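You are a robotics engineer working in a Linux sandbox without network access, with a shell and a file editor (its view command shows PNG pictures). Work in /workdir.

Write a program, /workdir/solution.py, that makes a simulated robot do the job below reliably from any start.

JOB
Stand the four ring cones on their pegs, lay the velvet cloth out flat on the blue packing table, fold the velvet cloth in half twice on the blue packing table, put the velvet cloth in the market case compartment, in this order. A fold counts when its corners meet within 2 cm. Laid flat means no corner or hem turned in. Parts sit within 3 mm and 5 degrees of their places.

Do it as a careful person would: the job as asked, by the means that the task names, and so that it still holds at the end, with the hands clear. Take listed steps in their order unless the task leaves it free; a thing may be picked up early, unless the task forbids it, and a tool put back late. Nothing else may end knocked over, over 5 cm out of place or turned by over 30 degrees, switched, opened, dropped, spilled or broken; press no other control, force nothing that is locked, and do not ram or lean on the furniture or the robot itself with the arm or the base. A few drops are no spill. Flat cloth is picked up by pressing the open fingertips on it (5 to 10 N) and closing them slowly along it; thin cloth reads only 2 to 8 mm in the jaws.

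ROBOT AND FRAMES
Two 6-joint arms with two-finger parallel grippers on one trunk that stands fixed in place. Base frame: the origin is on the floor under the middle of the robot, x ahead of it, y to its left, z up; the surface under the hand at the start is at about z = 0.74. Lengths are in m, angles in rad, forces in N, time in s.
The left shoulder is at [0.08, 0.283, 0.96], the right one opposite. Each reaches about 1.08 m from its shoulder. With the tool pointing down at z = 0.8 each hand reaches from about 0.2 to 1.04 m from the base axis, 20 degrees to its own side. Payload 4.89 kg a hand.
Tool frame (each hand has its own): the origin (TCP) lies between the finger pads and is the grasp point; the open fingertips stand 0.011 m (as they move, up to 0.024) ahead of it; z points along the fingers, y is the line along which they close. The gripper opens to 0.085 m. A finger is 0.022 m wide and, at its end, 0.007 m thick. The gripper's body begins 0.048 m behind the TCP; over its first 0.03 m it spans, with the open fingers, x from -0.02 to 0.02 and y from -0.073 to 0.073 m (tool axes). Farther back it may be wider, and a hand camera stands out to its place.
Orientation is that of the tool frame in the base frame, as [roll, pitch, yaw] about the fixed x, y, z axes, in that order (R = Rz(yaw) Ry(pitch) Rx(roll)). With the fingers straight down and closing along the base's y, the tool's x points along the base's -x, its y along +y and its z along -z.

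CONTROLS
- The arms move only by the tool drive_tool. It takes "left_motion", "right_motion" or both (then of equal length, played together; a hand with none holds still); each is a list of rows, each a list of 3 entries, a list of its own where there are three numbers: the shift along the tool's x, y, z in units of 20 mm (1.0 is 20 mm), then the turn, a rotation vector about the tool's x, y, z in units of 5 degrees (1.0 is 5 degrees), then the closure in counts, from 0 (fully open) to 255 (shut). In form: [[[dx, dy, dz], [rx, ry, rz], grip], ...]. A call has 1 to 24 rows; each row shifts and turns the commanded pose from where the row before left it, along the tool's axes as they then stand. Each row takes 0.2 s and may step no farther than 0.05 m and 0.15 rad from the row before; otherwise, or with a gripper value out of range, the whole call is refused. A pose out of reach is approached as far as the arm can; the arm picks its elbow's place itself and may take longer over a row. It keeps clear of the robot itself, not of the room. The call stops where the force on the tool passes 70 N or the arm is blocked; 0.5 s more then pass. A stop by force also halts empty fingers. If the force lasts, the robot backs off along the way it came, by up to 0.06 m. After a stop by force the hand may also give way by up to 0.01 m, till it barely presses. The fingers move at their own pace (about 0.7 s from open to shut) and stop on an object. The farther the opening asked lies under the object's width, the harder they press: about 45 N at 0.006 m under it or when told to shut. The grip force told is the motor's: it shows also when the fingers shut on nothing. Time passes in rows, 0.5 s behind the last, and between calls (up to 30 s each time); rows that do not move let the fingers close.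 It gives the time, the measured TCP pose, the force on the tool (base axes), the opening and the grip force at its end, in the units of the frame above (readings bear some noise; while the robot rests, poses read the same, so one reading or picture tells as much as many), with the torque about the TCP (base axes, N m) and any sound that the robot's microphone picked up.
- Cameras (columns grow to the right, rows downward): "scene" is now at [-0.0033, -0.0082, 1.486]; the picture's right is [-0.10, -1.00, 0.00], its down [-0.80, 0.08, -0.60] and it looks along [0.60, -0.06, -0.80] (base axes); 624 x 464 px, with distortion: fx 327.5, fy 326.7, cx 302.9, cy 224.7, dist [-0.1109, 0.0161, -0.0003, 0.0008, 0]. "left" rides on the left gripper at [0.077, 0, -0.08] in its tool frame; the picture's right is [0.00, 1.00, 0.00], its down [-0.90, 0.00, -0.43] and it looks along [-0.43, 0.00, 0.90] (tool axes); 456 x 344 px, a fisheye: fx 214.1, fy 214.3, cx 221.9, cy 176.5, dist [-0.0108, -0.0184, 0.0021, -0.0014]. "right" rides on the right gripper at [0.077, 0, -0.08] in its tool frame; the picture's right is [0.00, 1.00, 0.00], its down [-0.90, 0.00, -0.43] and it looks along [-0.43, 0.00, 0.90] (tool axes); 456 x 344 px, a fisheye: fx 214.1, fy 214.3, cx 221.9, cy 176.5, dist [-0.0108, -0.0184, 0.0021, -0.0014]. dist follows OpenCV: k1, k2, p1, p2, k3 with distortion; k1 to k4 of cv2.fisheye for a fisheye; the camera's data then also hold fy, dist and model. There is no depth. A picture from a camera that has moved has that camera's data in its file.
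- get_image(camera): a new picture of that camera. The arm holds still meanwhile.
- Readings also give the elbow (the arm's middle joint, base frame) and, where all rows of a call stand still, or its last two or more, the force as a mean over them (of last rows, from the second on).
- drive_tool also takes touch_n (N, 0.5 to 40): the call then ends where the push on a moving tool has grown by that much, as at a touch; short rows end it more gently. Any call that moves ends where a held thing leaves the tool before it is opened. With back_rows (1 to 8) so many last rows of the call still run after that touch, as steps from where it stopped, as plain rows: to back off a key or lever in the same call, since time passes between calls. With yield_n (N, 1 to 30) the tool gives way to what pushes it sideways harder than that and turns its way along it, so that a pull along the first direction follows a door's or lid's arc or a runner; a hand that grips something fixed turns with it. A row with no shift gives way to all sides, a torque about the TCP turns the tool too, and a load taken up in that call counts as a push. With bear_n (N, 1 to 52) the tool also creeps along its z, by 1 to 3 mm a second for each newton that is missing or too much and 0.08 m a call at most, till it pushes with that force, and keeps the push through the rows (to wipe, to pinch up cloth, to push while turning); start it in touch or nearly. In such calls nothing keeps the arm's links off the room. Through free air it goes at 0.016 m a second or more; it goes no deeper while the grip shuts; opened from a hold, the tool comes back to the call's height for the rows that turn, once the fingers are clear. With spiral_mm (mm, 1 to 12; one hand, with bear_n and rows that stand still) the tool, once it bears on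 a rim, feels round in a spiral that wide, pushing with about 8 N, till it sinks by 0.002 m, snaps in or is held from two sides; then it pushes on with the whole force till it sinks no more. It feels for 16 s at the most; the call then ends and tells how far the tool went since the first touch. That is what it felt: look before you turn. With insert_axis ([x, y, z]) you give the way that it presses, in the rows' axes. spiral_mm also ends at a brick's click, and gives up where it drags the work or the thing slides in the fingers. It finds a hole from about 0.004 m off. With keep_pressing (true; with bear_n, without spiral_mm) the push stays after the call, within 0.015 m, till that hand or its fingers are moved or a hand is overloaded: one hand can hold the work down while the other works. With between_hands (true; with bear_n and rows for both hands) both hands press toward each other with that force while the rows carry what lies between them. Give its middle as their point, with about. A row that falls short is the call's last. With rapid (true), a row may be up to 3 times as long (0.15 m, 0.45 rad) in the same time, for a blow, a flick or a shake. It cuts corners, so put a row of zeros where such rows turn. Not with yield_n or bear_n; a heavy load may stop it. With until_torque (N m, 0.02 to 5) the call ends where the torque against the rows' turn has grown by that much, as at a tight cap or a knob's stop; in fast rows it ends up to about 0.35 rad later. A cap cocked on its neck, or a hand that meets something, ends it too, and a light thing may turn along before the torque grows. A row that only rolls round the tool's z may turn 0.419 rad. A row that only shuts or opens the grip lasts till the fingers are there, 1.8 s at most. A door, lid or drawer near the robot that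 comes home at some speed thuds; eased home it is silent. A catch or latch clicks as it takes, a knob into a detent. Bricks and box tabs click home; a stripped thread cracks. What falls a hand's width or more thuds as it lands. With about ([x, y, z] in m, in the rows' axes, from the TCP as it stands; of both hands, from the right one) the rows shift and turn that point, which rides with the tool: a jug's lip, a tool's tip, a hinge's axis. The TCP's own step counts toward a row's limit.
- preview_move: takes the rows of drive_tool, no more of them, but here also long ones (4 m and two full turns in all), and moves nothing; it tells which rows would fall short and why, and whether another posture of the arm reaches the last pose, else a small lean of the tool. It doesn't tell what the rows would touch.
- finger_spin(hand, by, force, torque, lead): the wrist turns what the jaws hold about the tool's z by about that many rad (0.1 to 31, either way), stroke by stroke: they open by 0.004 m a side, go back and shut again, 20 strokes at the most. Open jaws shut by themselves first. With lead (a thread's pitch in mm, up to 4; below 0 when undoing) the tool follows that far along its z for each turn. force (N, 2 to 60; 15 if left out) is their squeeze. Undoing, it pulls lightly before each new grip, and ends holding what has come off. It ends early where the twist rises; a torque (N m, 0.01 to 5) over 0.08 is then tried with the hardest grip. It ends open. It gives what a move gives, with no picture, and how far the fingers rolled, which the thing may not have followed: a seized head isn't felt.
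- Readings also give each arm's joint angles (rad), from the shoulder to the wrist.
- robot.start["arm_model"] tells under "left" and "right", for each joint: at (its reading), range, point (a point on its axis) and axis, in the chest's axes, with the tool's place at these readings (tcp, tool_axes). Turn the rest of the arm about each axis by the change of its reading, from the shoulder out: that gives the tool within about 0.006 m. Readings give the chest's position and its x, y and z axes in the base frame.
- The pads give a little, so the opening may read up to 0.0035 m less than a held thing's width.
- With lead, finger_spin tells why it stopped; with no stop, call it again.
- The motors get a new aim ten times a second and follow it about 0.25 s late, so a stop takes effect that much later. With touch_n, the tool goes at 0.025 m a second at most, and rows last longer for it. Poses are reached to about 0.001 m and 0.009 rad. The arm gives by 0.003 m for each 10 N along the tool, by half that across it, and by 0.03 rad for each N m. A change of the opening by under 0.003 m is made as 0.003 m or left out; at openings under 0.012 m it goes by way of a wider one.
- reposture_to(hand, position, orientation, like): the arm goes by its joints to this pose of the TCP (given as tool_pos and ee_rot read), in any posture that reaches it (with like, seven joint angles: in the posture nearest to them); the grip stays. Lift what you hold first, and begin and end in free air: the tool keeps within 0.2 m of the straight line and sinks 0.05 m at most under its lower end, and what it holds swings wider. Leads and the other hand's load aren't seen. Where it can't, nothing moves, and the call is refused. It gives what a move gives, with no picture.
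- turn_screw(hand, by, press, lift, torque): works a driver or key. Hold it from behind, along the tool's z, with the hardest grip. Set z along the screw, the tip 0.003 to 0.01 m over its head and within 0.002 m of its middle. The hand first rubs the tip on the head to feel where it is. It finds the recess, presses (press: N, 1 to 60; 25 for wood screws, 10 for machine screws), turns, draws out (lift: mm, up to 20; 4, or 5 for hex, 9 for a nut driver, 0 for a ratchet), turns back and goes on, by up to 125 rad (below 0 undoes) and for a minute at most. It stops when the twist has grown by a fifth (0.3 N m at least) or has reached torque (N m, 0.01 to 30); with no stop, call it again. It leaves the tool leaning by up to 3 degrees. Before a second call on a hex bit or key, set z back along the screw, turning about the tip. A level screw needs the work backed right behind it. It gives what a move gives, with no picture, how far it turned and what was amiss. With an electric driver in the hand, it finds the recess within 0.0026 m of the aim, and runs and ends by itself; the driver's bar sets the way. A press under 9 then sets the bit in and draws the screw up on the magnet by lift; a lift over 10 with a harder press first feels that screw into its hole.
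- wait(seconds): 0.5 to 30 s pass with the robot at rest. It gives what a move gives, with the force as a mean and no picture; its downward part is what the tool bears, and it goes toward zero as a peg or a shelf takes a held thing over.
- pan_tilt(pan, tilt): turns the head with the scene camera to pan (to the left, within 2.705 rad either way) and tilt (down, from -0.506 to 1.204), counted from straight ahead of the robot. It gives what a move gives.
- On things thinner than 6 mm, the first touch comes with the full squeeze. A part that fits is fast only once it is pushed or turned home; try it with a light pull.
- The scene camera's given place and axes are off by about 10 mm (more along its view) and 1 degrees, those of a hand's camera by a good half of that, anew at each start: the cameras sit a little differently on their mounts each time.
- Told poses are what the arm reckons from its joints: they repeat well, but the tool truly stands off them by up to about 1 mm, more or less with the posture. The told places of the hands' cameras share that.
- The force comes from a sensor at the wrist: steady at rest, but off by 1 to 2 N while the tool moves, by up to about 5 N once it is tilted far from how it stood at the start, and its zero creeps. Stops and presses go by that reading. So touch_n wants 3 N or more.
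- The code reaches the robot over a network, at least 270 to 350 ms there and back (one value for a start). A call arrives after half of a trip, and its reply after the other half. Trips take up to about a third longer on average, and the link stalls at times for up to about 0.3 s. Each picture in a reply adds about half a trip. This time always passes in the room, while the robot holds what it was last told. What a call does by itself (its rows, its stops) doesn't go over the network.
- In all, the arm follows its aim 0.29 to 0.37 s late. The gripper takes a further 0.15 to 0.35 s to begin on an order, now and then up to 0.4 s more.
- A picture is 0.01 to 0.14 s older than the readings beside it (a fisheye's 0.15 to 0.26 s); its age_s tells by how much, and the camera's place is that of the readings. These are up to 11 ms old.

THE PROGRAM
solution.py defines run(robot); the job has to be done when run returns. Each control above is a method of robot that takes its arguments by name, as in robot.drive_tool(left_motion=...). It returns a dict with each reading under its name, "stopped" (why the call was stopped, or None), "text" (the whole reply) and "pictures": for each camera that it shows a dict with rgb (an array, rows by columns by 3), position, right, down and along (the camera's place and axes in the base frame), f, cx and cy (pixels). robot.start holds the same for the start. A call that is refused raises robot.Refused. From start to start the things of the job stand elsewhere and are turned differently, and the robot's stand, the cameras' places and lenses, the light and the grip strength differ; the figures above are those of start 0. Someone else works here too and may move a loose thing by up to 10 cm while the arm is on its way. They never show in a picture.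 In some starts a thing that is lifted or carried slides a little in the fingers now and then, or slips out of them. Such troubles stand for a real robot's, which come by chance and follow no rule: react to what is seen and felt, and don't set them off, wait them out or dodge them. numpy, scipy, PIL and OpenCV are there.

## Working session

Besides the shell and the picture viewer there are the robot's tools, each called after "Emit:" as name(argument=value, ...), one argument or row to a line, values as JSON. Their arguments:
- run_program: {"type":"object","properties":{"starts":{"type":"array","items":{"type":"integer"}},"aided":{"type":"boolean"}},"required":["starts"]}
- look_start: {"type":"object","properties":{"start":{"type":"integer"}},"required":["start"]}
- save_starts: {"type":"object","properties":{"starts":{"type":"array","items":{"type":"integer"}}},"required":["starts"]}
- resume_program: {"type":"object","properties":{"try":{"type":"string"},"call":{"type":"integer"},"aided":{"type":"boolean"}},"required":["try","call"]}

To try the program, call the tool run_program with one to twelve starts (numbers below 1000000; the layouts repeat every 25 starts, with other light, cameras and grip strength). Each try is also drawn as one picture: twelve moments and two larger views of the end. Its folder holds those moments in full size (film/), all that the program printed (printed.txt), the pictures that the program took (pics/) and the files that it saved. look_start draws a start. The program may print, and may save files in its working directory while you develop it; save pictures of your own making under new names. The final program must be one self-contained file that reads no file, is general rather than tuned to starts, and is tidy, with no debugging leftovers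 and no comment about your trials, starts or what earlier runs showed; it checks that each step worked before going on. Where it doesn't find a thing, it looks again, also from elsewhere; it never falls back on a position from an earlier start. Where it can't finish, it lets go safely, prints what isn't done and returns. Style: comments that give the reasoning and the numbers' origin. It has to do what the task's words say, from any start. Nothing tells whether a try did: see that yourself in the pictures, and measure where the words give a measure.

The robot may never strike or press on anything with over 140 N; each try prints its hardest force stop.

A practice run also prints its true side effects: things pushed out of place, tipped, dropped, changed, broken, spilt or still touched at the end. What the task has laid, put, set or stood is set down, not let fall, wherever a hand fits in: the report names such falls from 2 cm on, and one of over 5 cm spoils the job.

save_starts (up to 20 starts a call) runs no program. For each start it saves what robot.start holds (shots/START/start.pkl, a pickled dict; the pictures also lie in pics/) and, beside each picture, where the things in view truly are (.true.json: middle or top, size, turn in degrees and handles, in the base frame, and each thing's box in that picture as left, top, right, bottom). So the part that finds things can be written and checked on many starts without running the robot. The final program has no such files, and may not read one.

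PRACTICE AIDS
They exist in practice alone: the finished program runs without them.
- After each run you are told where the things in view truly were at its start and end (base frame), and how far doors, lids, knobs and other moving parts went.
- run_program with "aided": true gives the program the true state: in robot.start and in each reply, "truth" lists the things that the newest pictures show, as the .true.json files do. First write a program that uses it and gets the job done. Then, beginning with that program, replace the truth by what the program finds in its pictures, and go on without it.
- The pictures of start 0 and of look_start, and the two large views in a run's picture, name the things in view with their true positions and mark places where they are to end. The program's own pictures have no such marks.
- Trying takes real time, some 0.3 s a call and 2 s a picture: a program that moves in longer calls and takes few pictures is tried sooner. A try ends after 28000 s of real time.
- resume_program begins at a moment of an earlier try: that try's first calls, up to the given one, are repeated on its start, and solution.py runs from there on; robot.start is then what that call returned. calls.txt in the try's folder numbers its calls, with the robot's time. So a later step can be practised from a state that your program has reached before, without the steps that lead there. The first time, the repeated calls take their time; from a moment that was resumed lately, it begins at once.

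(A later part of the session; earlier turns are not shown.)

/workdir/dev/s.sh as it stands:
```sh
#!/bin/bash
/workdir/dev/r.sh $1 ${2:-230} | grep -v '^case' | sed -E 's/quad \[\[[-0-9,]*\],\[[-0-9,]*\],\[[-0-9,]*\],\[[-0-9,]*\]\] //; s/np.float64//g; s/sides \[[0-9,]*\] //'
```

```bash
cd /workdir && sed -n 1,300p src/d_cloth.py
```

```text
class ClothMoves:
    """The ways of handling the cloth that its steps are made of."""
    PRESS, STEADY = 7, 4           # within the 5 to 10 N that pick up cloth; enough to drag it
    LAYER = 0.003                  # height that each layer adds
    EMPTY = 0.0012                 # jaws that read less hold nothing; two layers read 0.0024
    FIRM = 10                      # a full squeeze reads 20 N or more, a stalled one 2 to 9
    FLAT_AT = (0.162, -0.168)      # middle of the laid-out cloth, 15 and 20 mm inside the edges

    def __init__(self, bench):
        self.bench, self.arms, self.table = bench, bench.arms, bench.table
        self.seen = None
        self.folds = 0             # how many folds have been begun on the flat cloth

    def expect(self, x, y):
        """Say round which place on the table the next look should search first."""
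        self.seen = Cloth(self.table.point(x + np.array([-1, 1, 1, -1, -1]) * 0.1, y + np.array([-1, -1, 1, 1, -1]) * 0.1))

    def find(self, aside=0.0):
        """The cloth's whole outline: from above its last place, else from farther off."""
        z = TOP + self.LAYER * (3 if self.folds == 2 else 1)
        if self.seen is not None and self.bench.in_case(self.seen.middle):
            z += WALL
        for wide in ((0.55, 0.0), (0.2, 0.0), (0.55, -0.2), (0.75, 0.0), (0.2, -0.2)):
            for near in (True, False):
                if near and self.seen is None:
                    continue
                place = (*wide, 0.42)
                if near:
                    x, y = self.table.local(self.seen.points).T
                    place = ((x.min() + x.max()) / 2 + aside, y.max(), 0.33)
                view = self.bench.look_from_front(*place)
                self.seen, whole = find_cloth(view, self.table, z)
                if whole and (near or wide[0] == 0.2):
                    return self.seen
        raise Unfinished("the cloth wasn't found")

    def make_sure(self, cloth, near):
        if not cloth.agrees_with(self.bench.picture(), near):
            raise Mishap("the cloth is no longer where it was")

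    def handy(self, p, yaw):
        """Of the two upright attitudes that close across `yaw`, the one easier on the left wrist."""
        plane = azimuth("left", Pose(p, down(yaw)))
        return yaw if abs(wrap(yaw - plane)) < np.pi / 2 else yaw + np.pi

    def press(self, hands, force):
        """Let the hands creep down till each of them bears on the cloth."""
        for _ in range(5):
            self.arms.hold(hands, rows=6, bear_n=force)
            if min(self.arms.force(hand)[2] for hand in hands) > 0.7 * force:
                return
        raise Mishap("the fingertips didn't meet the cloth")

    def squeeze(self, hands, layers):
        """Shut the jaws firmly. They give their full squeeze only where they first touch at under
        6 mm, so they are brought there first. Cloth that gives way between them is reported as lost,
        so only the openings count: returns the least and the greatest."""
        arms, weak, ready = self.arms, hands, min(0.0057, 0.0023 * layers)
        for _ in range(3):
            with suppress(Slip):
                arms.play({hand: [(np.zeros(3), np.zeros(3), ready if hand in weak else SHUT)] for hand in hands})
            with suppress(Slip):
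                arms.hold(hands, SHUT)
            weak = [hand for hand in hands if arms.now[hand + "_finger_force"] < self.FIRM]
            if not weak:
                break
        openings = [arms.opening(hand) for hand in hands]
        return min(openings), max(openings)

    def pinch(self, cloth, poses, rows, thickest=OPEN):
        """Press the hands on the cloth and close them. Quick fingers would pull it askew."""
        arms, hands = self.arms, list(poses)
        self.bench.travel(**{hand: raised(pose, 0.06) for hand, pose in poses.items()})
        self.make_sure(cloth, poses["left"].p)
        arms.move({hand: [raised(pose, 0.004)] for hand, pose in poses.items()}, step=0.02, touch_n=self.PRESS)
        self.press(hands, self.PRESS)
        arms.hold(hands, 0.011, rows=rows, bear_n=self.PRESS)
        least, most = self.squeeze(hands, 2)
        if least < self.EMPTY or most > thickest:
            arms.hold(hands, poses["left"].width, rows=rows, bear_n=self.STEADY)    # this spreads it again
            raise Mishap("a hand has no cloth, or too much of it")

    def pair(self):
        """The middle between the hands, and the way from the right hand to the left."""
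        left, right = (self.arms.pose(hand).p for hand in HANDS)
        return (left + right) / 2, at_height(left - right, 0)

    def carry(self, across, way, **options):
        """Lead the hands' middle through the points of `way`, as one body whose line from the right
        hand to the left lies along `across`."""
        middle, span = self.pair()
        spin = wrap(heading_of(across) - heading_of(span))
        shares = np.linspace(0, 1, 2 + int(abs(spin) / 0.1))[1:]
        stages = [(middle + share * (way[0] - middle), turn(UP * spin * share)) for share in shares]
        stages += [(p, turn(UP * spin)) for p in way[1:]]
        poses = {hand: self.arms.pose(hand) for hand in HANDS}
        self.arms.move({hand: [Pose(p + Q @ (pose.p - middle), Q @ pose.R) for p, Q in stages]
                        for hand, pose in poses.items()}, **options)

    def drag(self, cloth, grip, axis, spin, way):
        """Press the open left hand on the cloth at `grip`, with its fingertips in line with `axis`.
        Slide the cloth through the points of `way`, turning it by `spin` on the first leg. Velvet
        slides more easily on the table than on itself, so folds stay as they are."""
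        arms, width = self.arms, 0.066
        yaw = self.handy(grip, heading_of(axis) - np.pi / 2 + spin / 2) - spin / 2
        start = Pose(at_height(grip, TOP + 2 * self.LAYER + tip_length(width)), down(yaw), width)
        self.bench.travel(left=raised(start, 0.06))
        self.make_sure(cloth, grip + 0.07 * np.cross(UP, axis))
        arms.move({"left": [start]}, step=0.015, touch_n=self.STEADY)
        self.press(["left"], self.STEADY)
        z = arms.pose("left").p[2]
        arms.move({"left": [Pose(at_height(p, z), down(yaw + spin)) for p in way]}, step=0.012, bear_n=self.STEADY)
        arms.lift(["left"], 0.05, step=0.02)
        self.seen = Cloth((cloth.points - grip) @ turn(UP * spin).T + way[-1])

    def trail(self, hands):
        """Lift what the hands hold till it hangs free, and lay it down lengthwise near the robot.
        Hanging by one corner the cloth is 0.41 long, so from z = 1.23 it clears the cones."""
        arms, table = self.arms, self.table
        poses = {hand: arms.pose(hand) for hand in hands}
        middle = np.mean([pose.p for pose in poses.values()], axis=0)
        slant = 0.055 * (len(hands) == 1)
        way = [table.point(0.14 + side * slant, y, z)
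               for side, y, z in ((-1, -0.31, 1.23), (-1, -0.31, 1.12), (-0.6, -0.27, 0.97), (1, -0.05, 0.775))]
        way.insert(0, at_height(middle + 0.25 * (way[0] - middle), 1.15))
        arms.move({hand: [leaning(hand, p + at_height(pose.p - middle, 0), attitude(hand, pose)[2]) for p in way]
                   for hand, pose in poses.items()}, step=0.03)
        self.expect(0.14, -0.12)

    def set_down(self):
        """Lay down what a hand still holds instead of letting it fall, and get the hands clear."""
        arms = self.arms
        for _ in range(4):         # a loss from the fingers stops the next call as well
            holding = [hand for hand in HANDS if arms.width[hand] == SHUT and self.EMPTY < arms.opening(hand) < 0.02]
            try:
                if holding:
                    for hand in set(HANDS) - set(holding):
                        self.bench.park(hand)
                    self.trail(holding)
                break
            except Mishap:
                continue
        self.bench.free_hands()


class Spreading(ClothMoves):
    """Step two: the cloth laid out flat.

    That is done in the table's near corner, the only part that both hands reach well. The case and
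    the cones' board are slid aside for it."""
    # The case begins this far along the table while the heap, just beyond it, is picked up; and
    # this far, clear of the folded cloth at the front edge, from then on.
    CASE_FIRST, CASE_LATER = 0.29, 0.645
    # At a corner both fingertips just land on the cloth, so that they take no other layer with it.
    CORNER_INSIDE, CORNER_WIDTH = 0.022, 0.046
    STROKE_END = 0.009
    TURNED_IN = 0.014              # a corner that is turned in stays 21 mm or more behind

    def __init__(self, bench):
        super().__init__(bench)
        self.board_home = None
        self.strokes = 0

    def flatten(self, cloth):
        """Make one move toward a flat cloth, unless it is flat. Returns whether it was."""
        table = self.table
        points, outward, short = cloth.shortfalls()
        worst = np.argmax(short)
        x, y = table.local(cloth.points).T
        if y.max() > RIM / 2 and np.ptp(x[y < y.min() + 0.07]) > 0.25:
            self.draw_on()
        elif y.max() > RIM / 2 or x.min() < -RIM / 2:
            self.shift(cloth, -table.y if y.max() > RIM / 2 else table.x, 0.08)
        elif cloth.area < 0.85 * CLOTH_SIDE ** 2 or (self.strokes >= 5 and short[worst] > self.TURNED_IN):
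            self.open_up(cloth)
        elif self.strokes == 0:
            # Pinching has creased the front corners, and a curl of 45 degrees hardly shows from above.
            for side in (1, -1):
                front = np.argmax(points @ (side * table.x + table.y))
                self.smooth(points[front], outward[front], short[front])
            self.strokes = 1
        elif short[worst] > self.TURNED_IN:
            self.strokes += 1
            if self.strokes == 3 and table.local(points[worst])[0] < 0.07:
                # What no stroke reaches is tucked under. It is slid out over the table's end, whose
                # edge hooks it open on the way back.
                self.shift(cloth, -table.x, table.local(points[worst])[0] + RIM + 0.05)
            else:
                self.smooth(points[worst], outward[worst], short[worst])
        else:
            return True
        return False

    def shift(self, cloth, way, by):
        """Slide the unfolded cloth by its leading part, since pushing would ruck it."""
        spots = [p for p in cloth.points - 0.05 * cloth.outward if cloth.depth(p) > 0.03] or [cloth.middle]
        grip = max(spots, key=lambda p: min(p @ way, cloth.middle @ way + 0.06) - abs(np.cross(p - cloth.middle, way)[2]))
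        self.drag(cloth, grip, np.cross(UP, way), 0.0, [grip + by * way])

    def smooth(self, point, outward, short):
        """Stroke outward, just clear of the cloth, so as to turn back what is turned over; a flap
        reaches twice as far in as the outline stays behind. Pressing alone leaves the crease in the
        velvet, so the fingers then raise a low ridge, which bends it the other way, and undo it."""
        width = 0.035
        R = down(self.handy(point, heading_of(outward) + np.pi / 2))
        start, end = (fingertips_at(point - (inside + width / 2) * outward + self.LAYER * UP, R, width)
                      for inside in (2 * max(short, 0.007) + 0.03, self.STROKE_END))
        self.bench.travel(left=raised(start, 0.03))
        self.arms.move({"left": [start, end]}, step=0.008)
        self.press(["left"], 5)
        for opening in (0.021, width):
            self.arms.hold(["left"], opening, rows=4, bear_n=5)
        self.arms.lift(["left"], 0.04, step=0.02)

    def rated_corners(self, cloth):
        """The outline's corners, each with the doubt that it is a free corner of the cloth. A bump of
        the heap looks like one too, but moves against the table when seen from elsewhere."""
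        other = self.find(aside=0.2 if self.table.local(cloth.middle)[0] < 0.45 else -0.2)
        rated = []
        for corner in cloth.corners():
            near = cloth.points[np.linalg.norm(cloth.points - corner.point, axis=1) < 0.02]
            moved = np.mean([abs(other.depth(point)) for point in near])
            # Velvet shows every slope as a change of sheen, so a flat corner is even in colour.
            side = np.cross(UP, corner.inward)
            patch = np.array([corner.point + inside * corner.inward + share * (inside - 0.006) * side
                              for inside in np.arange(0.009, 0.026, 0.002) for share in np.linspace(-0.7, 0.7, 7)])
            uneven = min(seen.view.at(seen.view.bright, patch).std() for seen in (cloth, other))
            rated.append((abs(corner.angle - np.pi / 2) + min(1.0, moved / 0.009) ** 2 + uneven, corner))
        return sorted(rated, key=lambda item: item[0])

    def corner_pinch(self, hand, corner, obstacles):
        """The best pose for pinching a corner, or None. The hand leans only about the line of its
        jaws, so that both fingertips press; closing along the corner's diagonal is the cleanest."""
        spot = at_height(corner.point + self.CORNER_INSIDE * corner.inward, TOP)
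        options = []
        for yaw in np.radians(np.arange(0, 360, 6)):
            for lean in np.arange(0, 0.7, 0.02):
                pose = fingertips_at(spot, down(yaw, lean), self.CORNER_WIDTH)
                if reaches(hand, pose) and reaches(hand, raised(pose, 0.06)):
                    room = min(clearance(raised(pose, up), obstacles) for up in (0.002, 0.05))
                    if room > -0.003 and self.bench.off_the_wall(hand, pose):
                        turned = abs(wrap(yaw - azimuth(hand, pose)))
                        options.append((40 * min(room, 0.015) + 0.3 * abs(pose.R[:, 1] @ corner.inward)
                                        - lean - 0.1 * turned, pose))
                    break
        return max(options, key=lambda option: option[0])[1] if options else None

    def open_up(self, cloth):
        """Drape the cloth by two corners that share a hem. If none show, trail it by one corner:
        it then lies like a kite, with the opposite corner as its tail and the other two hidden.
        Draped by its tip and by a hem 80 mm from the tail, a kite frees two neighbouring corners."""
        bench = self.bench
        self.strokes = 0
        if self.table.local(cloth.middle)[0] > bench.near_wall():
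            moved = bench.slide_case(self.CASE_FIRST)
        else:
            moved = self.make_room()
        if moved:
            cloth = self.find()
        rated, (width, length) = self.rated_corners(cloth), cloth.size()
        if length > 0.34 and width < 0.24:
            tip, hems = cloth.kite(0.08)
            pairs, longest = [(tip, hem) for hem in hems], 0.32
        else:
            options = [(doubt + other_doubt - 2 * span, (one, other))
                       for (doubt, one), (other_doubt, other) in itertools.combinations(rated, 2)
                       for span in [np.linalg.norm(one.point - other.point)] if 0.15 < span < CLOTH_SIDE + 0.015]
            pairs = [pair for doubt, pair in sorted(options, key=lambda option: option[0]) if doubt < 1.0]
            longest = CLOTH_SIDE - 0.04
        obstacles = bench.obstacles(bench.seated_cones())
        for pair in pairs:
            corners = sorted(pair, key=lambda corner: -corner.point @ level(1.2))   # the arms don't cross
            left = self.corner_pinch("left", corners[0], obstacles)
            right = left and self.corner_pinch("right", corners[1], np.vstack([obstacles, hand_balls(left)]))
            if right:
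                self.pinch(cloth, {"left": left, "right": right}, 4)
                return self.drape(cloth, corners, longest)
        return self.fetch(cloth, [corner for _, corner in rated])

    def fetch(self, cloth, corners):
        """Trail the cloth to the near corner of the table by the first of `corners` within reach."""
        obstacles = self.bench.obstacles(self.bench.seated_cones())
        for corner in corners:
            pose = self.corner_pinch("left", corner, obstacles)
            if pose:
                self.pinch(cloth, {"left": pose}, 4)
                return self.set_down()
        raise Mishap("no corner of the cloth is within reach")

    def drape(self, cloth, corners, longest):
        """Lift the cloth by the two pinches, stretch it, and lay it down toward the front. If they
        hold a whole hem, they let go beyond the table's edge, where the corners fall open."""
        bench, arms, table = self.bench, self.arms, self.table
        middle, span = self.pair()
        yaws = {hand: attitude(hand, arms.pose(hand))[2] for hand in HANDS}
        # Once the cloth hangs, each corner is turned as it would lie in the flat cloth: with its
        # diagonal 45 degrees off the hem, to the side where the rest of the cloth lay.
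        by_corners = longest < CLOTH_SIDE
```

```bash
cd /workdir && sed -n 300,600p src/d_cloth.py; cat src/z_run.py
```

```text
        by_corners = longest < CLOTH_SIDE
        body = np.sign(np.cross(span, cloth.middle - middle)[2]) * np.pi / 4
        twists = {"left": wrap(heading_of(-span) - body - heading_of(corners[0].inward)),
                  "right": wrap(heading_of(span) + body - heading_of(corners[1].inward))}

        def held(p, across, spread, twisted=by_corners):
            swing = wrap(heading_of(across) - heading_of(span))
            return [leaning(hand, p + side * spread / 2 * unit(across), yaws[hand] + swing + twisted * twists[hand])
                    for hand, side in zip(HANDS, (1, -1))]

        def lead(pairs, **options):
            return arms.move(dict(zip(HANDS, zip(*pairs))), **options)

        start = min(np.linalg.norm(span), longest - 0.055)       # each pinch takes up some of the hem
        x = min(self.FLAT_AT[0] + 0.09 * (not by_corners), bench.near_wall() - 0.165)
        over = table.point(x, -0.28, 1.13)           # the hanging cloth clears the cones
        toward = at_height(over - middle, 0)
        rise = [at_height(middle + min(1.0, drawn / np.linalg.norm(toward)) * toward, z)
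                for drawn, z in ((0.012, 0.83), (0.07, 0.98), (0.17, 1.12))]
        lead([held(p, span, start, by_corners and p is rise[-1]) for p in rise], step=0.03)
        lead([held(over, table.x, start)], step=0.03)
        lead([held(over, table.x, longest)], step=0.002, touch_n=6)
        spread = np.linalg.norm(self.pair()[1])
        way = [(-0.3, 1.03), (-0.22, 0.985)]
        if by_corners and spread > 0.205:
            way += [(-0.1, 0.89), (0.0, 0.8), (0.045, 0.772)]
        else:
            way += [(-0.12, 0.87), (-0.04, 0.775)]
        lead([held(table.point(x, y, z), table.x, spread) for y, z in way], step=0.03)
        for hand in HANDS:
            arms.hold([hand], 0.05)
            arms.lift([hand], 0.1, step=0.03)
            # Two thirds of an open cloth lie on the table now. A doubled one would slide off the edge.
            if hand == "left" and way[-1][0] > 0:
                lying = find_cloth(bench.look_from_front(x + 0.14, 0.0, 0.33), table, TOP)[0]
                if lying is None or lying.area < 0.45 * CLOTH_SIDE ** 2:
                    raise Mishap("the cloth didn't hang open")
        bench.park("right")
        self.expect(x, -0.1)

    def make_room(self):
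        """Slide the case and the board clear of the cloth's places. Returns whether either moved."""
        bench = self.bench
        moved = bench.slide_case(self.CASE_LATER)
        board = bench.find_board()
        if board is None:
            return moved
        ends = np.meshgrid(np.linspace(-1, 1, 26) * BOARD_LENGTH / 2, np.array([-1, 1]) * BOARD_WIDTH / 2)
        x, y = self.table.local(board.point(*ends)).reshape(-1, 2).T
        # Clear of the folded strip that is slid along the front edge, and of the laid-out cloth.
        back = max(0.0, y.max() + CLOTH_SIDE - 0.012)
        beside = y - back > self.FLAT_AT[1] - CLOTH_SIDE / 2 - 0.01
        along = max(0.0, self.FLAT_AT[0] + CLOTH_SIDE / 2 + 0.025 - x[beside].min(initial=1.0))
        if back < 0.006 and along < 0.012:
            return moved
        self.board_home = self.board_home or board
        bench.slide_board(board, along * self.table.x - back * self.table.y)
        return True

    def draw_on(self):
        """Two shut hands press on the rear corners and draw the hanging part onto the table."""
        bench, arms, table = self.bench, self.arms, self.table
        self.make_room()
        cloth = self.find()
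        left, right = (cloth.points[np.argmax(cloth.points @ (side * table.x - table.y))] for side in (1, -1))
        across = unit(left - right)
        inward = 0.02 * np.cross(UP, across)
        heading = heading_of(across)
        poses = {"left": fingertips_at(left - 0.03 * across + inward, down(heading - np.pi / 2), SHUT),
                 "right": fingertips_at(right + 0.03 * across + inward, down(heading), SHUT)}
        bench.travel(**{hand: raised(pose, 0.04) for hand, pose in poses.items()})
        self.make_sure(cloth, left)
        arms.move({hand: [raised(pose, 0.002)] for hand, pose in poses.items()}, step=0.015)
        self.press(HANDS, self.STEADY)
        goal = table.point(self.FLAT_AT[0], self.FLAT_AT[1] - CLOTH_SIDE / 2 + 0.02, self.pair()[0][2])
        self.carry(table.x, [goal], step=0.012, bear_n=self.STEADY)
        arms.lift(HANDS, 0.05, step=0.02)
        bench.park("right")


class ClothWork(Spreading):
    """Steps two to four. Each round looks at the cloth and does what its outline calls for.

    The table's front edge serves twice: cloth that is drawn on over it comes to lie straight, and
    cloth that juts out over it can be taken by its faces, with all its layers and without a crease."""
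    # Nearer than this along the front edge, a level left hand would bring its wrist into the trunk.
    EDGE_X = 0.5
    BITE_Y = RIM + 0.0025          # the fingertips stay just clear of the table's edge
    # By the number of folds: the outline's length, and the greatest width and length that it can
    # have while the corners meet. Corners 2 cm apart add 1 cm across a crease and 2 cm along it.
    FOLDED = {1: (0.301, 0.166, 0.319), 2: (0.153, 0.168, 0.168)}

    def __init__(self, bench):
        super().__init__(bench)
        self.case_home = bench.near_wall()
        self.open_side = None      # the way in which the hems of the first fold face

    def run(self):
        for _ in range(40):
            try:
                if self.advance(self.find()):
                    return
            except Mishap as mishap:
                print("cloth, trying again:", mishap)
                self.set_down()
        raise Unfinished("the cloth didn't come to lie as it should")

    def advance(self, cloth):
        """Check what has been done so far and take the next step. Returns whether none was left."""
        while self.folds and not self.is_folded(cloth):
            self.folds -= 1
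        bench, case = self.bench, self.bench.case
        # How far each point of the outline lies beyond the compartment's walls, taken at their outer faces.
        x, y = case.local(cloth.points).T
        beyond = np.max([-CASE_LENGTH / 2 - x, x - DIVIDER_X - WALL / 2, np.abs(y) - CASE_WIDTH / 2], axis=0)
        if self.folds == 2 and beyond.max() < 0:
            return not self.tidy()
        if self.folds == 2 and beyond.max() < 0.035:
            self.drag(cloth, cloth.middle, case.x, 0.0, [case.point(COMPARTMENT_X, 0.0)])
        elif sum(bench.in_case(point) for point in cloth.points) > 100:
            self.fetch(cloth, sorted(cloth.corners(), key=lambda corner: bench.in_case(corner.point)))
        elif self.folds == 2:
            self.stow(cloth)
        elif self.folds == 1:
            self.second_fold(cloth)
        elif self.flatten(cloth):
            self.first_fold(cloth)
        return False

    def is_folded(self, cloth):
        (width, length), (_, widest, longest) = cloth.size(), self.FOLDED[self.folds]
        # Up to 35 mm of its length may hang over the table's edge, out of sight.
        return width < widest and length < longest and cloth.area > CLOTH_SIDE / 2 * (CLOTH_SIDE / self.folds - 0.04)

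    def first_fold(self, cloth):
        """Lift the cloth along its middle line, so that the halves hang together; then hang it
        beyond the table's front edge and draw it back on."""
        arms, table = self.arms, self.table
        a, b, c, d = cloth.hems(table.y)
        left, right = (a + d) / 2, (b + c) / 2
        across = unit(left - right)
        # A narrow pinch, 30 mm inside the hems, raises a single ridge: two layers in the jaws.
        self.pinch(cloth, {"left": fingertips_at(left - 0.03 * across, down(heading_of(-across)), 0.044),
                           "right": fingertips_at(right + 0.03 * across, down(heading_of(across)), 0.044)}, 6, 0.006)
        self.folds, self.open_side = 1, table.y
        middle, span = self.pair()
        self.carry(span, [middle + 0.03 * UP, middle + 0.155 * UP], step=0.02)
        x = table.local(middle)[0]
        self.carry(table.x, [table.point(x, y, z) for y, z in ((0.04, 0.915), (0.04, 0.785), (0.0, 0.775), (-0.18, 0.772))],
                   step=0.02)
        # The finger that follows brushes the pinched ridge down.
        arms.hold(HANDS, 0.04)
        self.carry(table.x, [table.point(x, -0.21, z) for z in (0.782, 0.85)], step=0.02)
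        self.bench.park("right")

    def edgewise(self, frame, x, y, z, pitch, width=None):
        """The hand with its fingertips at a place in `frame`, pointing to the rear and `pitch`
        degrees down, and its jaws one above the other."""
        rear = frame.heading - np.pi / 2
        R = down(frame.heading, np.radians(90 - pitch), rear)
        return Pose(frame.point(x, y, TOP + z) - TIP_SHUT * R[:, 2], R, width)

    def bring_to_edge(self, cloth, end, side, jut, inside):
        """Slide the folded cloth till its edge that faces `end` juts out over the table's front edge,
        with EDGE_X lying `inside` its edge that faces `side`. Returns a frame at the place for the
        fingertips, square to the cloth, and where in that frame the cloth's middle lies."""
        table, half = self.table, self.FOLDED[self.folds][0] / 2
        goal = table.point(self.EDGE_X + (CLOTH_SIDE / 4 - inside) * np.sign(np.cross(end, side)[2]), RIM + jut - half)
        for slack in (1, 1, 1.5, 2, 2):
            # What juts out droops, so the cloth is located by its other end.
            a, b, c, d = cloth.hems(end)
            axis = unit(a + b - c - d)
            middle = (c + d) / 2 + half * axis
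            spin = wrap(heading_of(table.y) - heading_of(axis))
            if np.all(np.abs([spin, *(table.local(goal) - table.local(middle))]) < slack * np.array([0.07, 0.008, 0.004])):
                bite = Frame(*table.point(self.EDGE_X, self.BITE_Y)[:2], table.heading - spin)
                return bite, bite.local(middle)
            # It is turned first, where its corners clear the case and stay on the table.
            room = table.point(min(table.local(middle)[0], self.EDGE_X - 0.03), min(table.local(goal)[1], -0.115))
            self.drag(cloth, middle, axis, spin, [room, goal] if abs(spin) > 0.2 else [goal])
            self.open_side, end = turn(UP * spin) @ self.open_side, table.y
            cloth = self.find()
        raise Mishap("the cloth didn't slide to the table's edge")

    def take_at_edge(self, bite, layers):
        """Close the level left hand on what juts out over the front edge. The jaws go round the
        drooping cloth, and come up to its own level as they close."""
        arms = self.arms
        width, z = 0.034 + layers * self.LAYER, layers * 0.0012 - 0.005
        self.bench.travel(left=self.edgewise(bite, 0, 0.02, 0.1, 70, width))
        self.make_sure(self.seen, bite.point(0, -0.09))
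        arms.move({"left": [self.edgewise(bite, 0, 0.04, z, 5)]}, step=0.03)
        arms.move({"left": [self.edgewise(bite, 0, 0, z, 5)]}, step=0.01, touch_n=5)
        with suppress(Slip):
            arms.move({"left": [raised(arms.pose("left"), 0.004)._replace(width=0.014)]}, rows=4)
        if self.squeeze(["left"], layers)[0] < self.EMPTY:
            raise Mishap("the jaws missed the cloth at the edge")

    def second_fold(self, cloth):
        """Turn the folded cloth so that one end juts out, and carry that end over to the other. The
        first fold leaves its upper layer a little short at the end that is far from the robot. That
        end is the one to lift, since its upper layer then takes the shorter, inner way round."""
        arms = self.arms
        bite, (_, crease) = self.bring_to_edge(cloth, np.cross(self.open_side, UP), self.open_side, 0.021, 0.058)
        self.take_at_edge(bite, 2)
        self.folds = 2
        # The cloth bends 11 mm ahead of the fingertips, which is 0.118 from the crease.
        ahead, radius = 0.011, 0.118

        def held(y, z, most):       # the hand leans back as far as it can reach, up to `most`
            for pitch in range(int(most), 0, -1):
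                pose = drawn_back(self.edgewise(bite, 0, crease + y, self.LAYER + z, pitch), ahead)
                if reaches("left", pose):
                    return pose
            raise Mishap("the fold is out of reach")

        # On the way up the end is kept slack and turned upright early; a taut one would pull the
        # lower half along. On the way down it is nearly taut, so that the crease comes to the middle.
        up = [held((radius ** 1.35 - z ** 1.35) ** (1 / 1.35), z, min(90, 5 + 85 * z / 0.05))
              for z in np.r_[np.linspace(0.008, 0.11, 12), radius - 0.003, radius]]
        over = self.over(held, radius)
        arms.move({"left": up}, step=0.02)
        arms.move({"left": over}, step=0.02)
        self.let_go(bite)
        self.expect(self.EDGE_X, crease - CLOTH_SIDE / 4)

    def over(self, held, radius):
        return [held(-(radius - 0.012) * np.sin(angle), radius * np.cos(angle) + 0.003 * angle, 90 + min(45, np.degrees(angle)))
                for angle in np.radians(np.arange(5, 76, 5))]

    def let_go(self, bite):
        arms = self.arms
        arms.hold(["left"], 0.03, rows=2)
        here = arms.pose("left")
        tips = here.p + TIP_SHUT * here.R[:, 2]
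        y, z = bite.local(tips)[1] - 0.035, tips[2] - TOP
        arms.move({"left": [self.edgewise(bite, 0, y, z - 0.005, 100)]}, step=0.008)
        arms.move({"left": [self.edgewise(bite, 0, y, z + 0.05, 90)]}, step=0.02)

    def stow(self, cloth):
        """Take the folded cloth by its open side, near the four corners, and lay it into the
        compartment the same way up. The second fold then keeps the unheld side from flopping."""
        bench, arms = self.bench, self.arms
        bite, (aside, _) = self.bring_to_edge(cloth, self.open_side, np.cross(UP, self.open_side), 0.024, 0.042)
        bench.find_case_again()
        self.take_at_edge(bite, 4)
        radius, obstacles = 0.122, bench.obstacles(bench.seated_cones())    # from the fingertips to the far edge

        def arc(frame, x, y, z, degrees):
            """The jaws stay as level as the case's wall allows. Tilted ones would shift the layers
            against each other, by the angle times the layers' distance."""
            angle = np.radians(degrees)
            for pitch in range(5, 90):
                pose = self.edgewise(frame, x, y + radius * np.cos(angle), z + radius * np.sin(angle), pitch, 0.02)
                if frame is bite or clearance(pose, obstacles) > 0.003:
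                    break
            return pose._replace(width=None)

        # From 0.18 m the far edge hangs 25 mm above the case's walls. The cloth goes a little toward
        # the divider, to leave room for the fingers that pull the case.
        x = COMPARTMENT_X + 0.008 - aside
        arms.move({"left": [arc(bite, 0, -radius, 0.005, degrees) for degrees in range(5, 91, 5)]
                   + [arc(bite, 0, -radius, 0.06, 90)]}, step=0.015)
        arms.move({"left": [arc(bench.case, x, -0.083, z, 90) for z in (0.06, 0.01)]}, step=0.02)
        # The far edge lands first and is drawn along by 15 mm, which keeps the layers taut.
        arms.move({"left": [arc(bench.case, x, -0.083 + 0.015 * (90 - degrees) / 70, 0.01, degrees)
                            for degrees in range(85, 9, -5)]}, step=0.012)
        arms.hold(["left"], 0.02, rows=2)
        here = arms.pose("left")
        arms.move({"left": [drawn_back(here, 0.03), raised(drawn_back(here, 0.04), 0.05)]}, step=0.01)
        bench.find_case_again()
        self.expect(*self.table.local(bench.case.point(COMPARTMENT_X, 0.0)))

    def tidy(self):
        """Slide the board and the case back to where they were. Returns whether either moved."""
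        bench = self.bench
        board = self.board_home and bench.find_board()
        moved = bool(board) and np.linalg.norm(self.board_home.origin - board.origin) > 0.01
        if moved:
            bench.slide_board(board, self.board_home.origin - board.origin)
        moved = bench.slide_case(self.case_home) or moved
        self.expect(*self.table.local(bench.case.point(COMPARTMENT_X, 0.0)))
        return moved


def run(robot):
    bench, cloth = Bench(robot), None
    try:
        bench.set_up()
        ConeWork(bench).run()
        cloth = ClothWork(bench)
        cloth.run()
        ConeWork(bench).run()       # the cones have ridden along with the case: check them once more
        print("The cones are on their pegs, and the cloth lies folded twice in the compartment.")
    except (Unfinished, Mishap) as trouble:
        steps = ["cones on their pegs", "cloth laid flat", "cloth folded twice", "cloth in the compartment"]
        done = 0 if cloth is None else 1 + min(cloth.folds, 2)
        print(f"Stopped, because {trouble}. Not done or not confirmed:", "; ".join(steps[done:]))
    bench.free_hands()
```

```bash
cd /workdir && cat src/c_job.py; cat dev/harness.py; cat dev/build.sh; cat dev/f2.sh; tail -30 dev/states.py | cut -c1-200
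```

```text
# ---------------------------------------------------------------- the job
class Bench:
    """What is known of the table and the case, and the moves that all steps share."""
    TRAVEL_Z = 0.95          # fingertips 0.1 above the cones' tips
    # Out of the other arm's way, near the arm's own column and well off the wall.
    PARKED = {"left": Pose(np.array([0.5, 0.4, 1.05]), down(0.0), OPEN),
              "right": Pose(np.array([0.28, -0.27, 1.05]), down(np.pi / 4), OPEN)}

    def __init__(self, robot):
        self.robot, self.arms = robot, Arms(robot)
        self.mount = np.zeros(6)
        self.table = self.case = None

    def travel(self, **goals):
        """Bring hands to their poses; all but a small step goes over what stands on the table."""
        here = {hand: self.arms.pose(hand) for hand in goals}
        ways = {hand: [goal] for hand, goal in goals.items()}
        if any(np.linalg.norm((goal.p - here[hand].p)[:2]) > 0.03 or goal.R[:, 0] @ here[hand].R[:, 0] < 0.9
               for hand, goal in goals.items()):
            for poses in (goals, here):
                if any(pose.p[2] < self.TRAVEL_Z for pose in poses.values()):
                    ways = {hand: [self.overhead(hand, poses[hand])] + way for hand, way in ways.items()}
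        self.arms.move(ways, step=0.05)

    def overhead(self, hand, pose):
        """The pose at travelling height, drawn toward the shoulder as far as reach demands."""
        inward = unit(at_height(ARM_BASE[hand] - pose.p, 0))
        for back in np.arange(0, 0.2, 0.01):
            above = pose._replace(p=at_height(pose.p + back * inward, max(pose.p[2], self.TRAVEL_Z)))
            if reaches(hand, above):
                break
        return above

    def park(self, hand):
        self.travel(**{hand: self.PARKED[hand]})

    def picture(self):
        hand = self.arms.pose("left")._replace(width=self.arms.opening("left"))
        return View(self.robot.get_image(camera="left")["pictures"]["left"], hand, self.mount)

    def look(self, eye, yaw, pitch=0.0, width=OPEN):
        """A picture from `eye`, straight down or pitched toward `yaw`. The hand hides what lies
        more than some 15 degrees toward `yaw`, so the eye belongs on that side of a thing."""
        inward = unit(at_height(ARM_BASE["left"] - eye, 0))
        for back in np.arange(0, 0.4, 0.01):
            for twist in (0.0, -0.2, -0.4):
                R = down(yaw + twist, pitch - CAMERA_PITCH)
                pose = Pose(eye + back * inward - R @ CAMERA_AT, R, width)
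                if reaches("left", pose):
                    self.travel(left=pose)
                    return self.picture()
        raise Mishap("no place to look from")

    def look_from_front(self, x, y, height, width=OPEN):
        return self.look(self.table.point(x, y, TOP + height), self.table.heading + np.pi / 2, width=width)

    def set_up(self):
        """Find the table and the case, and learn how the camera really sits on the hand."""
        self.park("right")
        # From 0.45 m up the fisheye takes in about 1.2 m of the room ahead of the robot.
        for x, y, yaw in ((0.55, 0.2, 2.3), (0.6, 0.1, -0.5), (0.45, 0.4, 1.5), (0.5, -0.05, 0.5)):
            view = self.look(np.array([x, y, TOP + 0.45]), yaw)
            self.table = find_table(view)
            case = self.table and find_case(view, self.table)
            if case and self.calibrate(view, case):
                return
        raise Unfinished("the table and the case weren't found")

    def calibrate(self, overview, case):
        """Views from opposite sides, near and far, upright and pitched tell a shift of the camera
        from a turn of it, and both from the case's own place."""
        views = [overview]
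        for side, offset, height, pitch in ((np.pi / 2, 0.07, 0.25, 0.0), (0.0, -0.05, 0.22, CAMERA_PITCH),
                                            (-np.pi / 2, -0.03, 0.2, CAMERA_PITCH), (-np.pi / 2, 0.07, 0.3, 0.0)):
            yaw = case.heading + side
            views.append(self.look(case.point(0, 0, TOP + height) + offset * level(yaw), yaw, pitch))
        case, mount = fit_case(views, case, np.zeros(6))
        if case is None:
            return False
        self.case, self.mount = case, mount
        self.table = fit_table(views, self.table)
        return self.table is not None

    def find_case_again(self, width=OPEN):
        """Measure the case anew, since it is loose; returns the picture."""
        x = self.table.local(self.case.origin)[0]
        for shift, height in ((0.03, 0.3), (0.0, 0.42), (-0.15, 0.42), (0.15, 0.42)):
            view = self.look_from_front(x + shift, -0.03, height, width)
            case = find_case(view, self.table, self.case.heading)
            case = case and fit_case([view], case)[0]
            if case:
                self.case = case
                return view
        raise Unfinished("the case wasn't found again")

    def case_is_in_place(self):
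        """Whether a picture from where the hand is shows the case's walls where they were."""
        case = fit_case([self.picture()], self.case, agreeing=15)[0]
        return case is not None and np.linalg.norm(peg_places(case) - peg_places(self.case), axis=1).max() < 0.005

    def in_case(self, point):
        return bool(np.all(np.abs(self.case.local(point)) < np.array([CASE_LENGTH, CASE_WIDTH]) / 2))

    def seated_cones(self):
        return [Cone(peg, UP) for peg in peg_places(self.case)]

    def near_wall(self):
        """How far along the table the case begins."""
        return self.table.local(self.case.point(-CASE_LENGTH / 2, np.array([-1, 1]) * CASE_WIDTH / 2))[:, 0].min()

    def slide_case(self, goal):
        """Slide the case along the table till it begins at `goal`. Both open fingertips bear on its
        end wall, from outside or from inside, and so keep it from turning. Returns whether it moved."""
        for slides in range(4):
            self.find_case_again()
            shift = goal - self.near_wall()
            if abs(shift) < 0.008:
                return slides > 0
            way = np.sign(shift) * self.table.x
            face = -CASE_LENGTH / 2 + (-FINGER_HALF_WIDTH if shift > 0 else WALL + FINGER_HALF_WIDTH)
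            touch = self.case.point(face, 0, TOP + 0.02 + TIP_OPEN)
            start, end = (Pose(touch + way * along, down(self.case.heading), OPEN) for along in (-0.007, abs(shift)))
            self.travel(left=raised(start, 0.045))
            if self.arms.move({"left": [start]}, step=0.01, touch_n=6) is None:
                self.arms.move({"left": [end]}, step=0.012)
                self.arms.move({"left": [end._replace(p=end.p - 0.01 * way)]})
                self.case = Frame(*(self.case.origin + abs(shift) * way)[:2], self.case.heading)
        raise Mishap("the case didn't slide to its place")

    def find_board(self):
        for x, y in ((0.4, -0.22), (0.25, -0.2), (0.55, -0.25)):
            board = find_board(self.look_from_front(x, y, 0.33), self.table)
            if board:
                return board
        return None

    def slide_board(self, board, shift):
        """Take the board's near end by its edges and slide it; returns where it is then."""
        width = BOARD_WIDTH + 0.016
        grip = Pose(board.point(0.03 - BOARD_LENGTH / 2, 0, TOP + 0.001 + tip_length(BOARD_WIDTH)),
                    down(board.heading), width)
        self.travel(left=raised(grip, 0.03))
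        if self.arms.move({"left": [grip]}, step=0.01, touch_n=5):
            raise Mishap("the fingers met something beside the board")
        self.arms.hold(["left"], SHUT)
        if abs(self.arms.opening("left") - BOARD_WIDTH) > 0.006:
            raise Mishap("the jaws didn't close on the board")
        self.arms.move({"left": [Pose(grip.p + shift, grip.R)]}, step=0.015)
        self.arms.hold(["left"], width)
        return Frame(*(board.origin + shift)[:2], board.heading)

    def obstacles(self, cones=()):
        """The case's walls and pegs, the given cones and the room's wall, as balls (x, y, z, radius)."""
        long, short = np.linspace(-0.137, 0.137, 56), np.linspace(-0.107, 0.107, 44)
        z = TOP + CASE_HEIGHT - WALL / 2
        walls = ([self.case.point(long, np.full(56, y), z) for y in (short[0], short[-1])]
                 + [self.case.point(np.full(44, x), short, z) for x in (long[0], DIVIDER_X, long[-1])])
        balls = [np.c_[points, np.full(len(points), WALL / 2)] for points in walls]
        balls.append(np.c_[peg_places(self.case) + (PEG_HEIGHT - 0.005) * UP, np.full(4, 0.005)])
        heights = np.linspace(0.008, CONE_HEIGHT - 0.004, 10)
        for cone in cones:
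            balls.append(np.c_[cone.foot + heights[:, None] * cone.axis, np.interp(heights, *CONE_PROFILE.T) + 0.001])
        x, z = np.meshgrid(np.arange(0, 1.0, 0.04), TOP + np.arange(0, 0.4, 0.04))
        balls.append(np.c_[self.table.point(x.ravel(), -Table.DEPTH - 0.1, z.ravel()), np.full(x.size, 0.09)])
        return np.vstack(balls)

    def off_the_wall(self, hand, pose):
        """The right arm's forearm and elbow run 0.19 m outside its wrist, along the room's wall."""
        wrist = pose.p - TOOL_LENGTH * pose.R[:, 2]
        return hand == "left" or self.table.local(wrist)[1] > 0.19 - Table.DEPTH - RIM

    def free_hands(self):
        """After a mishap: open both hands where they are and draw them up."""
        def draw_up():
            self.arms.move({hand: [self.overhead(hand, self.arms.pose(hand))] for hand in HANDS})

        def let_go():
            self.arms.play({hand: [(np.zeros(3), np.zeros(3), max(0.046, min(OPEN, self.arms.opening(hand) + 0.012)))]
                            for hand in HANDS})

        for action in (let_go, draw_up, lambda: self.park("right")):
            for _ in range(3):      # a loss from the fingers stops the next call as well
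                try:
                    action()
                    break
                except Mishap:
                    continue

# ---- dev harness
import pickle, time, builtins
np.set_printoptions(precision=4, suppress=True, linewidth=200)
class Spy:
    def __init__(s, robot): s.r=robot; s.start=robot.start; s.last=robot.start; s.Refused=robot.Refused; s.n=0; s.calls=0; s.T={}; s.note(robot.start)
    def note(s, r):
        T={}
        for t in r.get('truth') or []: T.setdefault(t['name'],[]).append(t)
        s.T.update(T)
    def get_image(s, **kw):
        r=s.r.get_image(**kw); s.calls+=1; s.note(r)
        pickle.dump((r['pictures'][kw['camera']],{k:v for k,v in r.items() if k!='pictures'},{k:v for k,v in s.last.items() if k!='pictures'},BENCH[0].mount if BENCH else None),open('p%02d.pkl'%s.n,'wb')); s.n+=1
        return r
    def drive_tool(s, **kw):
        s.last=r=s.r.drive_tool(**kw); s.calls+=1; s.note(r)
        extra=[l for l in r['text'].split('\n') if not l.startswith(('t:','left_','right_','chest','head','left joints','right joints'))]
        log('call',s.calls,'t',r['t'],{k:v for k,v in kw.items() if 'motion' not in k},*[(r[h+'_tool_pos'],r[h+'_opening'],r[h+'_finger_force'],r[h+'_ft_force']) for h in HANDS if h+'_motion' in kw],' | '.join(extra)[:300])
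        if 'touch_n' in kw and 'right_motion' in kw: log('## spread',round(np.linalg.norm(np.array(r['left_tool_pos'])-r['right_tool_pos']),3),bool(r['stopped']),'call',s.calls)
        o=_own()[0]
        if o is not None and BENCH and BENCH[0].table: log('    own',s.calls,np.round(np.c_[BENCH[0].table.local(o),o[:,2]-TOP]*1000).astype(int).tolist(),'hands',[np.round(np.r_[BENCH[0].table.local(np.array(r[h+'_tool_pos'])),r[h+'_tool_pos'][2]-TOP]*1000).astype(int).tolist() for h in HANDS])
        return r
    def __getattr__(s,k): return getattr(s.r,k)
BENCH=[]; SPY=[]; LOG=open('log.txt','w')
def log(*a): builtins.print(*a,file=LOG,flush=True)
def print(*a): log('##',*a); builtins.print(*[str(x)[:110] for x in a])
def wrap_after(cls,name,fn):
    old=getattr(cls,name)
    def new(self,*a,**k):
        r=old(self,*a,**k)
        try: fn(self,r,*a)
        except Exception as e: log('hook',name,repr(e))
        return r
    setattr(cls,name,new)
wrap_after(Bench,'__init__',lambda s,r,*a:BENCH.append(s))
def _case(b,r,*a):
    t=SPY[0].T.get('market case'); log('## case',b.case.values(),'table',b.table.values(),'mount',b.mount,'pic',SPY[0].n)
    if t: log('## case err',(b.case.origin[:2]-t[0]['centre'][:2])*1000,round(np.degrees(wrap(b.case.heading-np.pi))-t[0]['yaw'],1))
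wrap_after(Bench,'calibrate',_case); wrap_after(Bench,'find_case_again',_case)
def _cerr(c):
    t=SPY[0].T.get('ring cone')
    if not t: return np.round(c.foot,3).tolist(),np.round(c.axis,2).tolist()
    m=c.foot+0.04*c.axis; q=min(t,key=lambda x:np.linalg.norm(m-x['centre'])); return np.round((m-q['centre'])*1000,1).tolist(),round(np.degrees(np.arccos(c.axis[2]))),q['tilt']
wrap_after(ConeWork,'survey',lambda s,r:log('## survey',len(r[0]),[_cerr(c) for c in r[2]],'pic',SPY[0].n))
wrap_after(ConeWork,'take',lambda s,r,g,*a:log('## take',g.across,'w',round(g.pose.width,3),'o',s.arms.opening('left'),'lean',round(np.degrees(np.arccos(-g.pose.R[2,2]))),'z',round(g.pose.p[2]-TOP,3),'call',SPY[0].calls))
wrap_after(ConeWork,'look_closely',lambda s,r,*a:log('## close',_cerr(r),'pic',SPY[0].n))
wrap_after(ConeWork,'stand_up',lambda s,r,*a:log('## stood up; call',SPY[0].calls))
wrap_after(ConeWork,"roll_clear",lambda s,r,*a:r and log("## rolled; call",SPY[0].calls))
wrap_after(Bench,'case_is_in_place',lambda s,r,*a:r or log('## CASE NOT IN PLACE pic',SPY[0].n-1))
wrap_after(ConeWork,'seat',lambda s,r,g,*a:log('## seat',r,np.round((s.arms.pose('left').p-g.p)*1000,1),'call',SPY[0].calls))
def _own():
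    t=SPY[0].T.get('velvet cloth')
    return (np.array(t[0]['own_corners']),t[0]) if t else (None,None)
def _cl(tag):
    def f(s,r,*a):
        o,t=_own(); extra=''
        if tag=='find':
            q=r.hems(s.table.y); extra='quad %s sides %s miss %.3f area %.4f pic %d'%(np.round(s.table.local(q)*1000).astype(int).tolist(),np.round(np.linalg.norm(np.roll(q,-1,0)-q,axis=1)*1000).astype(int).tolist(),r.shortfalls()[2].max(),r.area,SPY[0].n-1)+' box %s'%np.round(np.sort(cv2.minAreaRect(r.points[:,:2].astype(np.float32)*1000)[1])).tolist()
        if o is None: return log('##',tag,'call',SPY[0].calls,extra)
        q=np.round(np.c_[s.table.local(o),o[:,2]-TOP]*1000).astype(int)
        if tag in ('pinch','take_at_edge'): extra=' '.join('o%.1f g%.0f'%(s.arms.opening(h)*1000,s.arms.now[h+'_finger_force']) for h in HANDS)
        D=np.linalg.norm(o[:,None]-o[None],axis=2)*1000; H=np.linalg.norm((o[:,None]-o[None])[...,:2],axis=2)*1000
        if tag=='first_fold': extra='GAPS %s'%(np.round(np.sort(D[np.triu_indices(4,1)])[:2]).tolist())
        if tag=='find' and D.max()<80: extra+=' GAP3d %.0f level %.0f'%(D.max(),H.max())
        if tag in ('second_fold','stow','tidy'): extra='GAP3d %.0f level %.0f'%(D.max(),H.max())
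        log('##',tag,'call',SPY[0].calls,'own',q.tolist(),'open',t['lies_open'],'top',t['top_z'],extra)
    return f
for n in ('find','pinch','drape','draw_on','smooth','trail','shift','first_fold','second_fold','stow','drag','bring_to_edge','take_at_edge','tidy'): wrap_after(ClothWork,n,_cl(n))
wrap_after(ClothWork,'rated_corners',lambda s,r,*a:log('## corners',[(np.round(s.table.local(c.point)*1000).astype(int).tolist(),round(np.degrees(c.angle)),round(d,2)) for d,c in r]))
wrap_after(ClothWork,'corner_pinch',lambda s,r,h,*a:log('## pinch pose',h,r and (s.table.local(r.p),np.degrees(attitude(h,r)))))
wrap_after(Bench,'find_board',lambda s,r:log('## board',r and (s.table.local(r.origin),np.degrees(r.heading)),[(s.table.local(np.array(t['centre'])),t['yaw']+180) for t in SPY[0].T.get('grey cone board',[])],'pic',SPY[0].n-1))
wrap_after(ConeWork,'run',lambda s,r:log('## CONES DONE call',SPY[0].calls,'t',s.arms.now['t']))
def restore(robot,table,case,mount):
    b=Bench(robot); b.table=Table(*table); b.case=Frame(*case); b.mount=np.array(mount); w=ClothWork(b)
    for h in HANDS:
        if robot.start[h+'_finger_force']>5: b.arms.width[h]=SHUT
    return b,b.arms,w
def own(tag=''):
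    o,t=_own(); tb=BENCH[0].table; q=np.c_[tb.local(o),o[:,2]-TOP]; A=BENCH[0].arms
    log('##',tag,'call',SPY[0].calls,'own',np.round(q*1000).astype(int).tolist(),'top',t['top_z'],'hands',[np.round(np.r_[tb.local(A.pose(h).p),A.pose(h).p[2]-TOP,A.opening(h)]*1000,1).tolist() for h in HANDS],'pic',SPY[0].n); return o
def snap(*cams):
    for c in cams: SPY[0].get_image(camera=c)
STARTX= [[0.5, 0.3483], [0.5201, 0.4208], [0.6326, 0.3267], [0.5537, 0.418], [0.6131, 0.3561], [0.6057, 0.3905], [0.5781, 0.4381], [0.5116, 0.3038], [0.5292, 0.3723], [0.508, 0.3763], [0.66, 0.3613], [0.6521, 0.4642], [0.6572, 0.3939], [0.58, 0.3157], [0.5697, 0.4232], [0.552, 0.3899], [0.5781, 0.4671], [0.6484, 0.4307], [0.648, 0.4691], [0.6171, 0.4536], [0.5106, 0.3756], [0.5577, 0.3889], [0.4906, 0.2711], [0.62, 0.3717], [0.522, 0.4187]]
def layout(robot): return int(np.argmin(np.abs(np.array(STARTX)-robot.start['left_tool_pos'][:2]).sum(1)))
_run=run
def run(robot):
    import traceback
    SPY.append(Spy(robot)); t0=time.time()
    try: (globals().get('dev_run') or _run)(SPY[0])
    except Exception as e: log('## CRASH',traceback.format_exc()); builtins.print('CRASH',repr(e)[:80])
    finally: log('## real',round(time.time()-t0),'t',SPY[0].last['t'])
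#!/bin/bash
# build.sh [extra files]: dev build with harness; build.sh final: clean build
cd /workdir
if [ "$1" = final ]; then cat src/*.py > solution.py; else cat src/*.py dev/harness.py "$@" > solution.py; fi
python3 -m py_compile solution.py && echo built
#!/bin/bash
cd /workdir; dev/s.sh $1 150 | sed -n '/^take_at/,$p' | cut -c1-140
python3 - $1 <<'P'
import sys; sys.path.insert(0,'dev')
from o import *
d=glob.glob('runs/%s*'%sys.argv[1])[0]; fs=sorted(glob.glob(d+'/p*.pkl'))
ims=[cv2.resize((255*(pickle.load(open(f,'rb'))[0]['rgb'][100:230,190:340,::-1][::-1]/255.)**0.7).astype(np.uint8),None,fx=2,fy=2,interpolation=cv2.INTER_CUBIC) for f in fs[-4:-1]]
ims.append(ortho(load(fs[-1]),(0.38,0.64),(-0.31,-0.08),TOP+0.008,0.0009)); sheet(ims,4)
P
STATES={499.5: ('045_start9:204', [[0.2606, -0.0488, 0.7866], [0.9193, 0.4149, 0.6836], [-0.0021, -0.0039, -0.0124, -0.014, 0.0029, 0.0045]]), 514.1: ('045_start4:209', [[0.2596, -0.0486, 0.7899], [0.
def resume(robot):
    k=min(STATES,key=lambda t:abs(t-robot.start['t'])); log('## resumed',STATES[k][0],k,robot.start['t']); return (STATES[k][0],)+restore(robot,*STATES[k][1])
```

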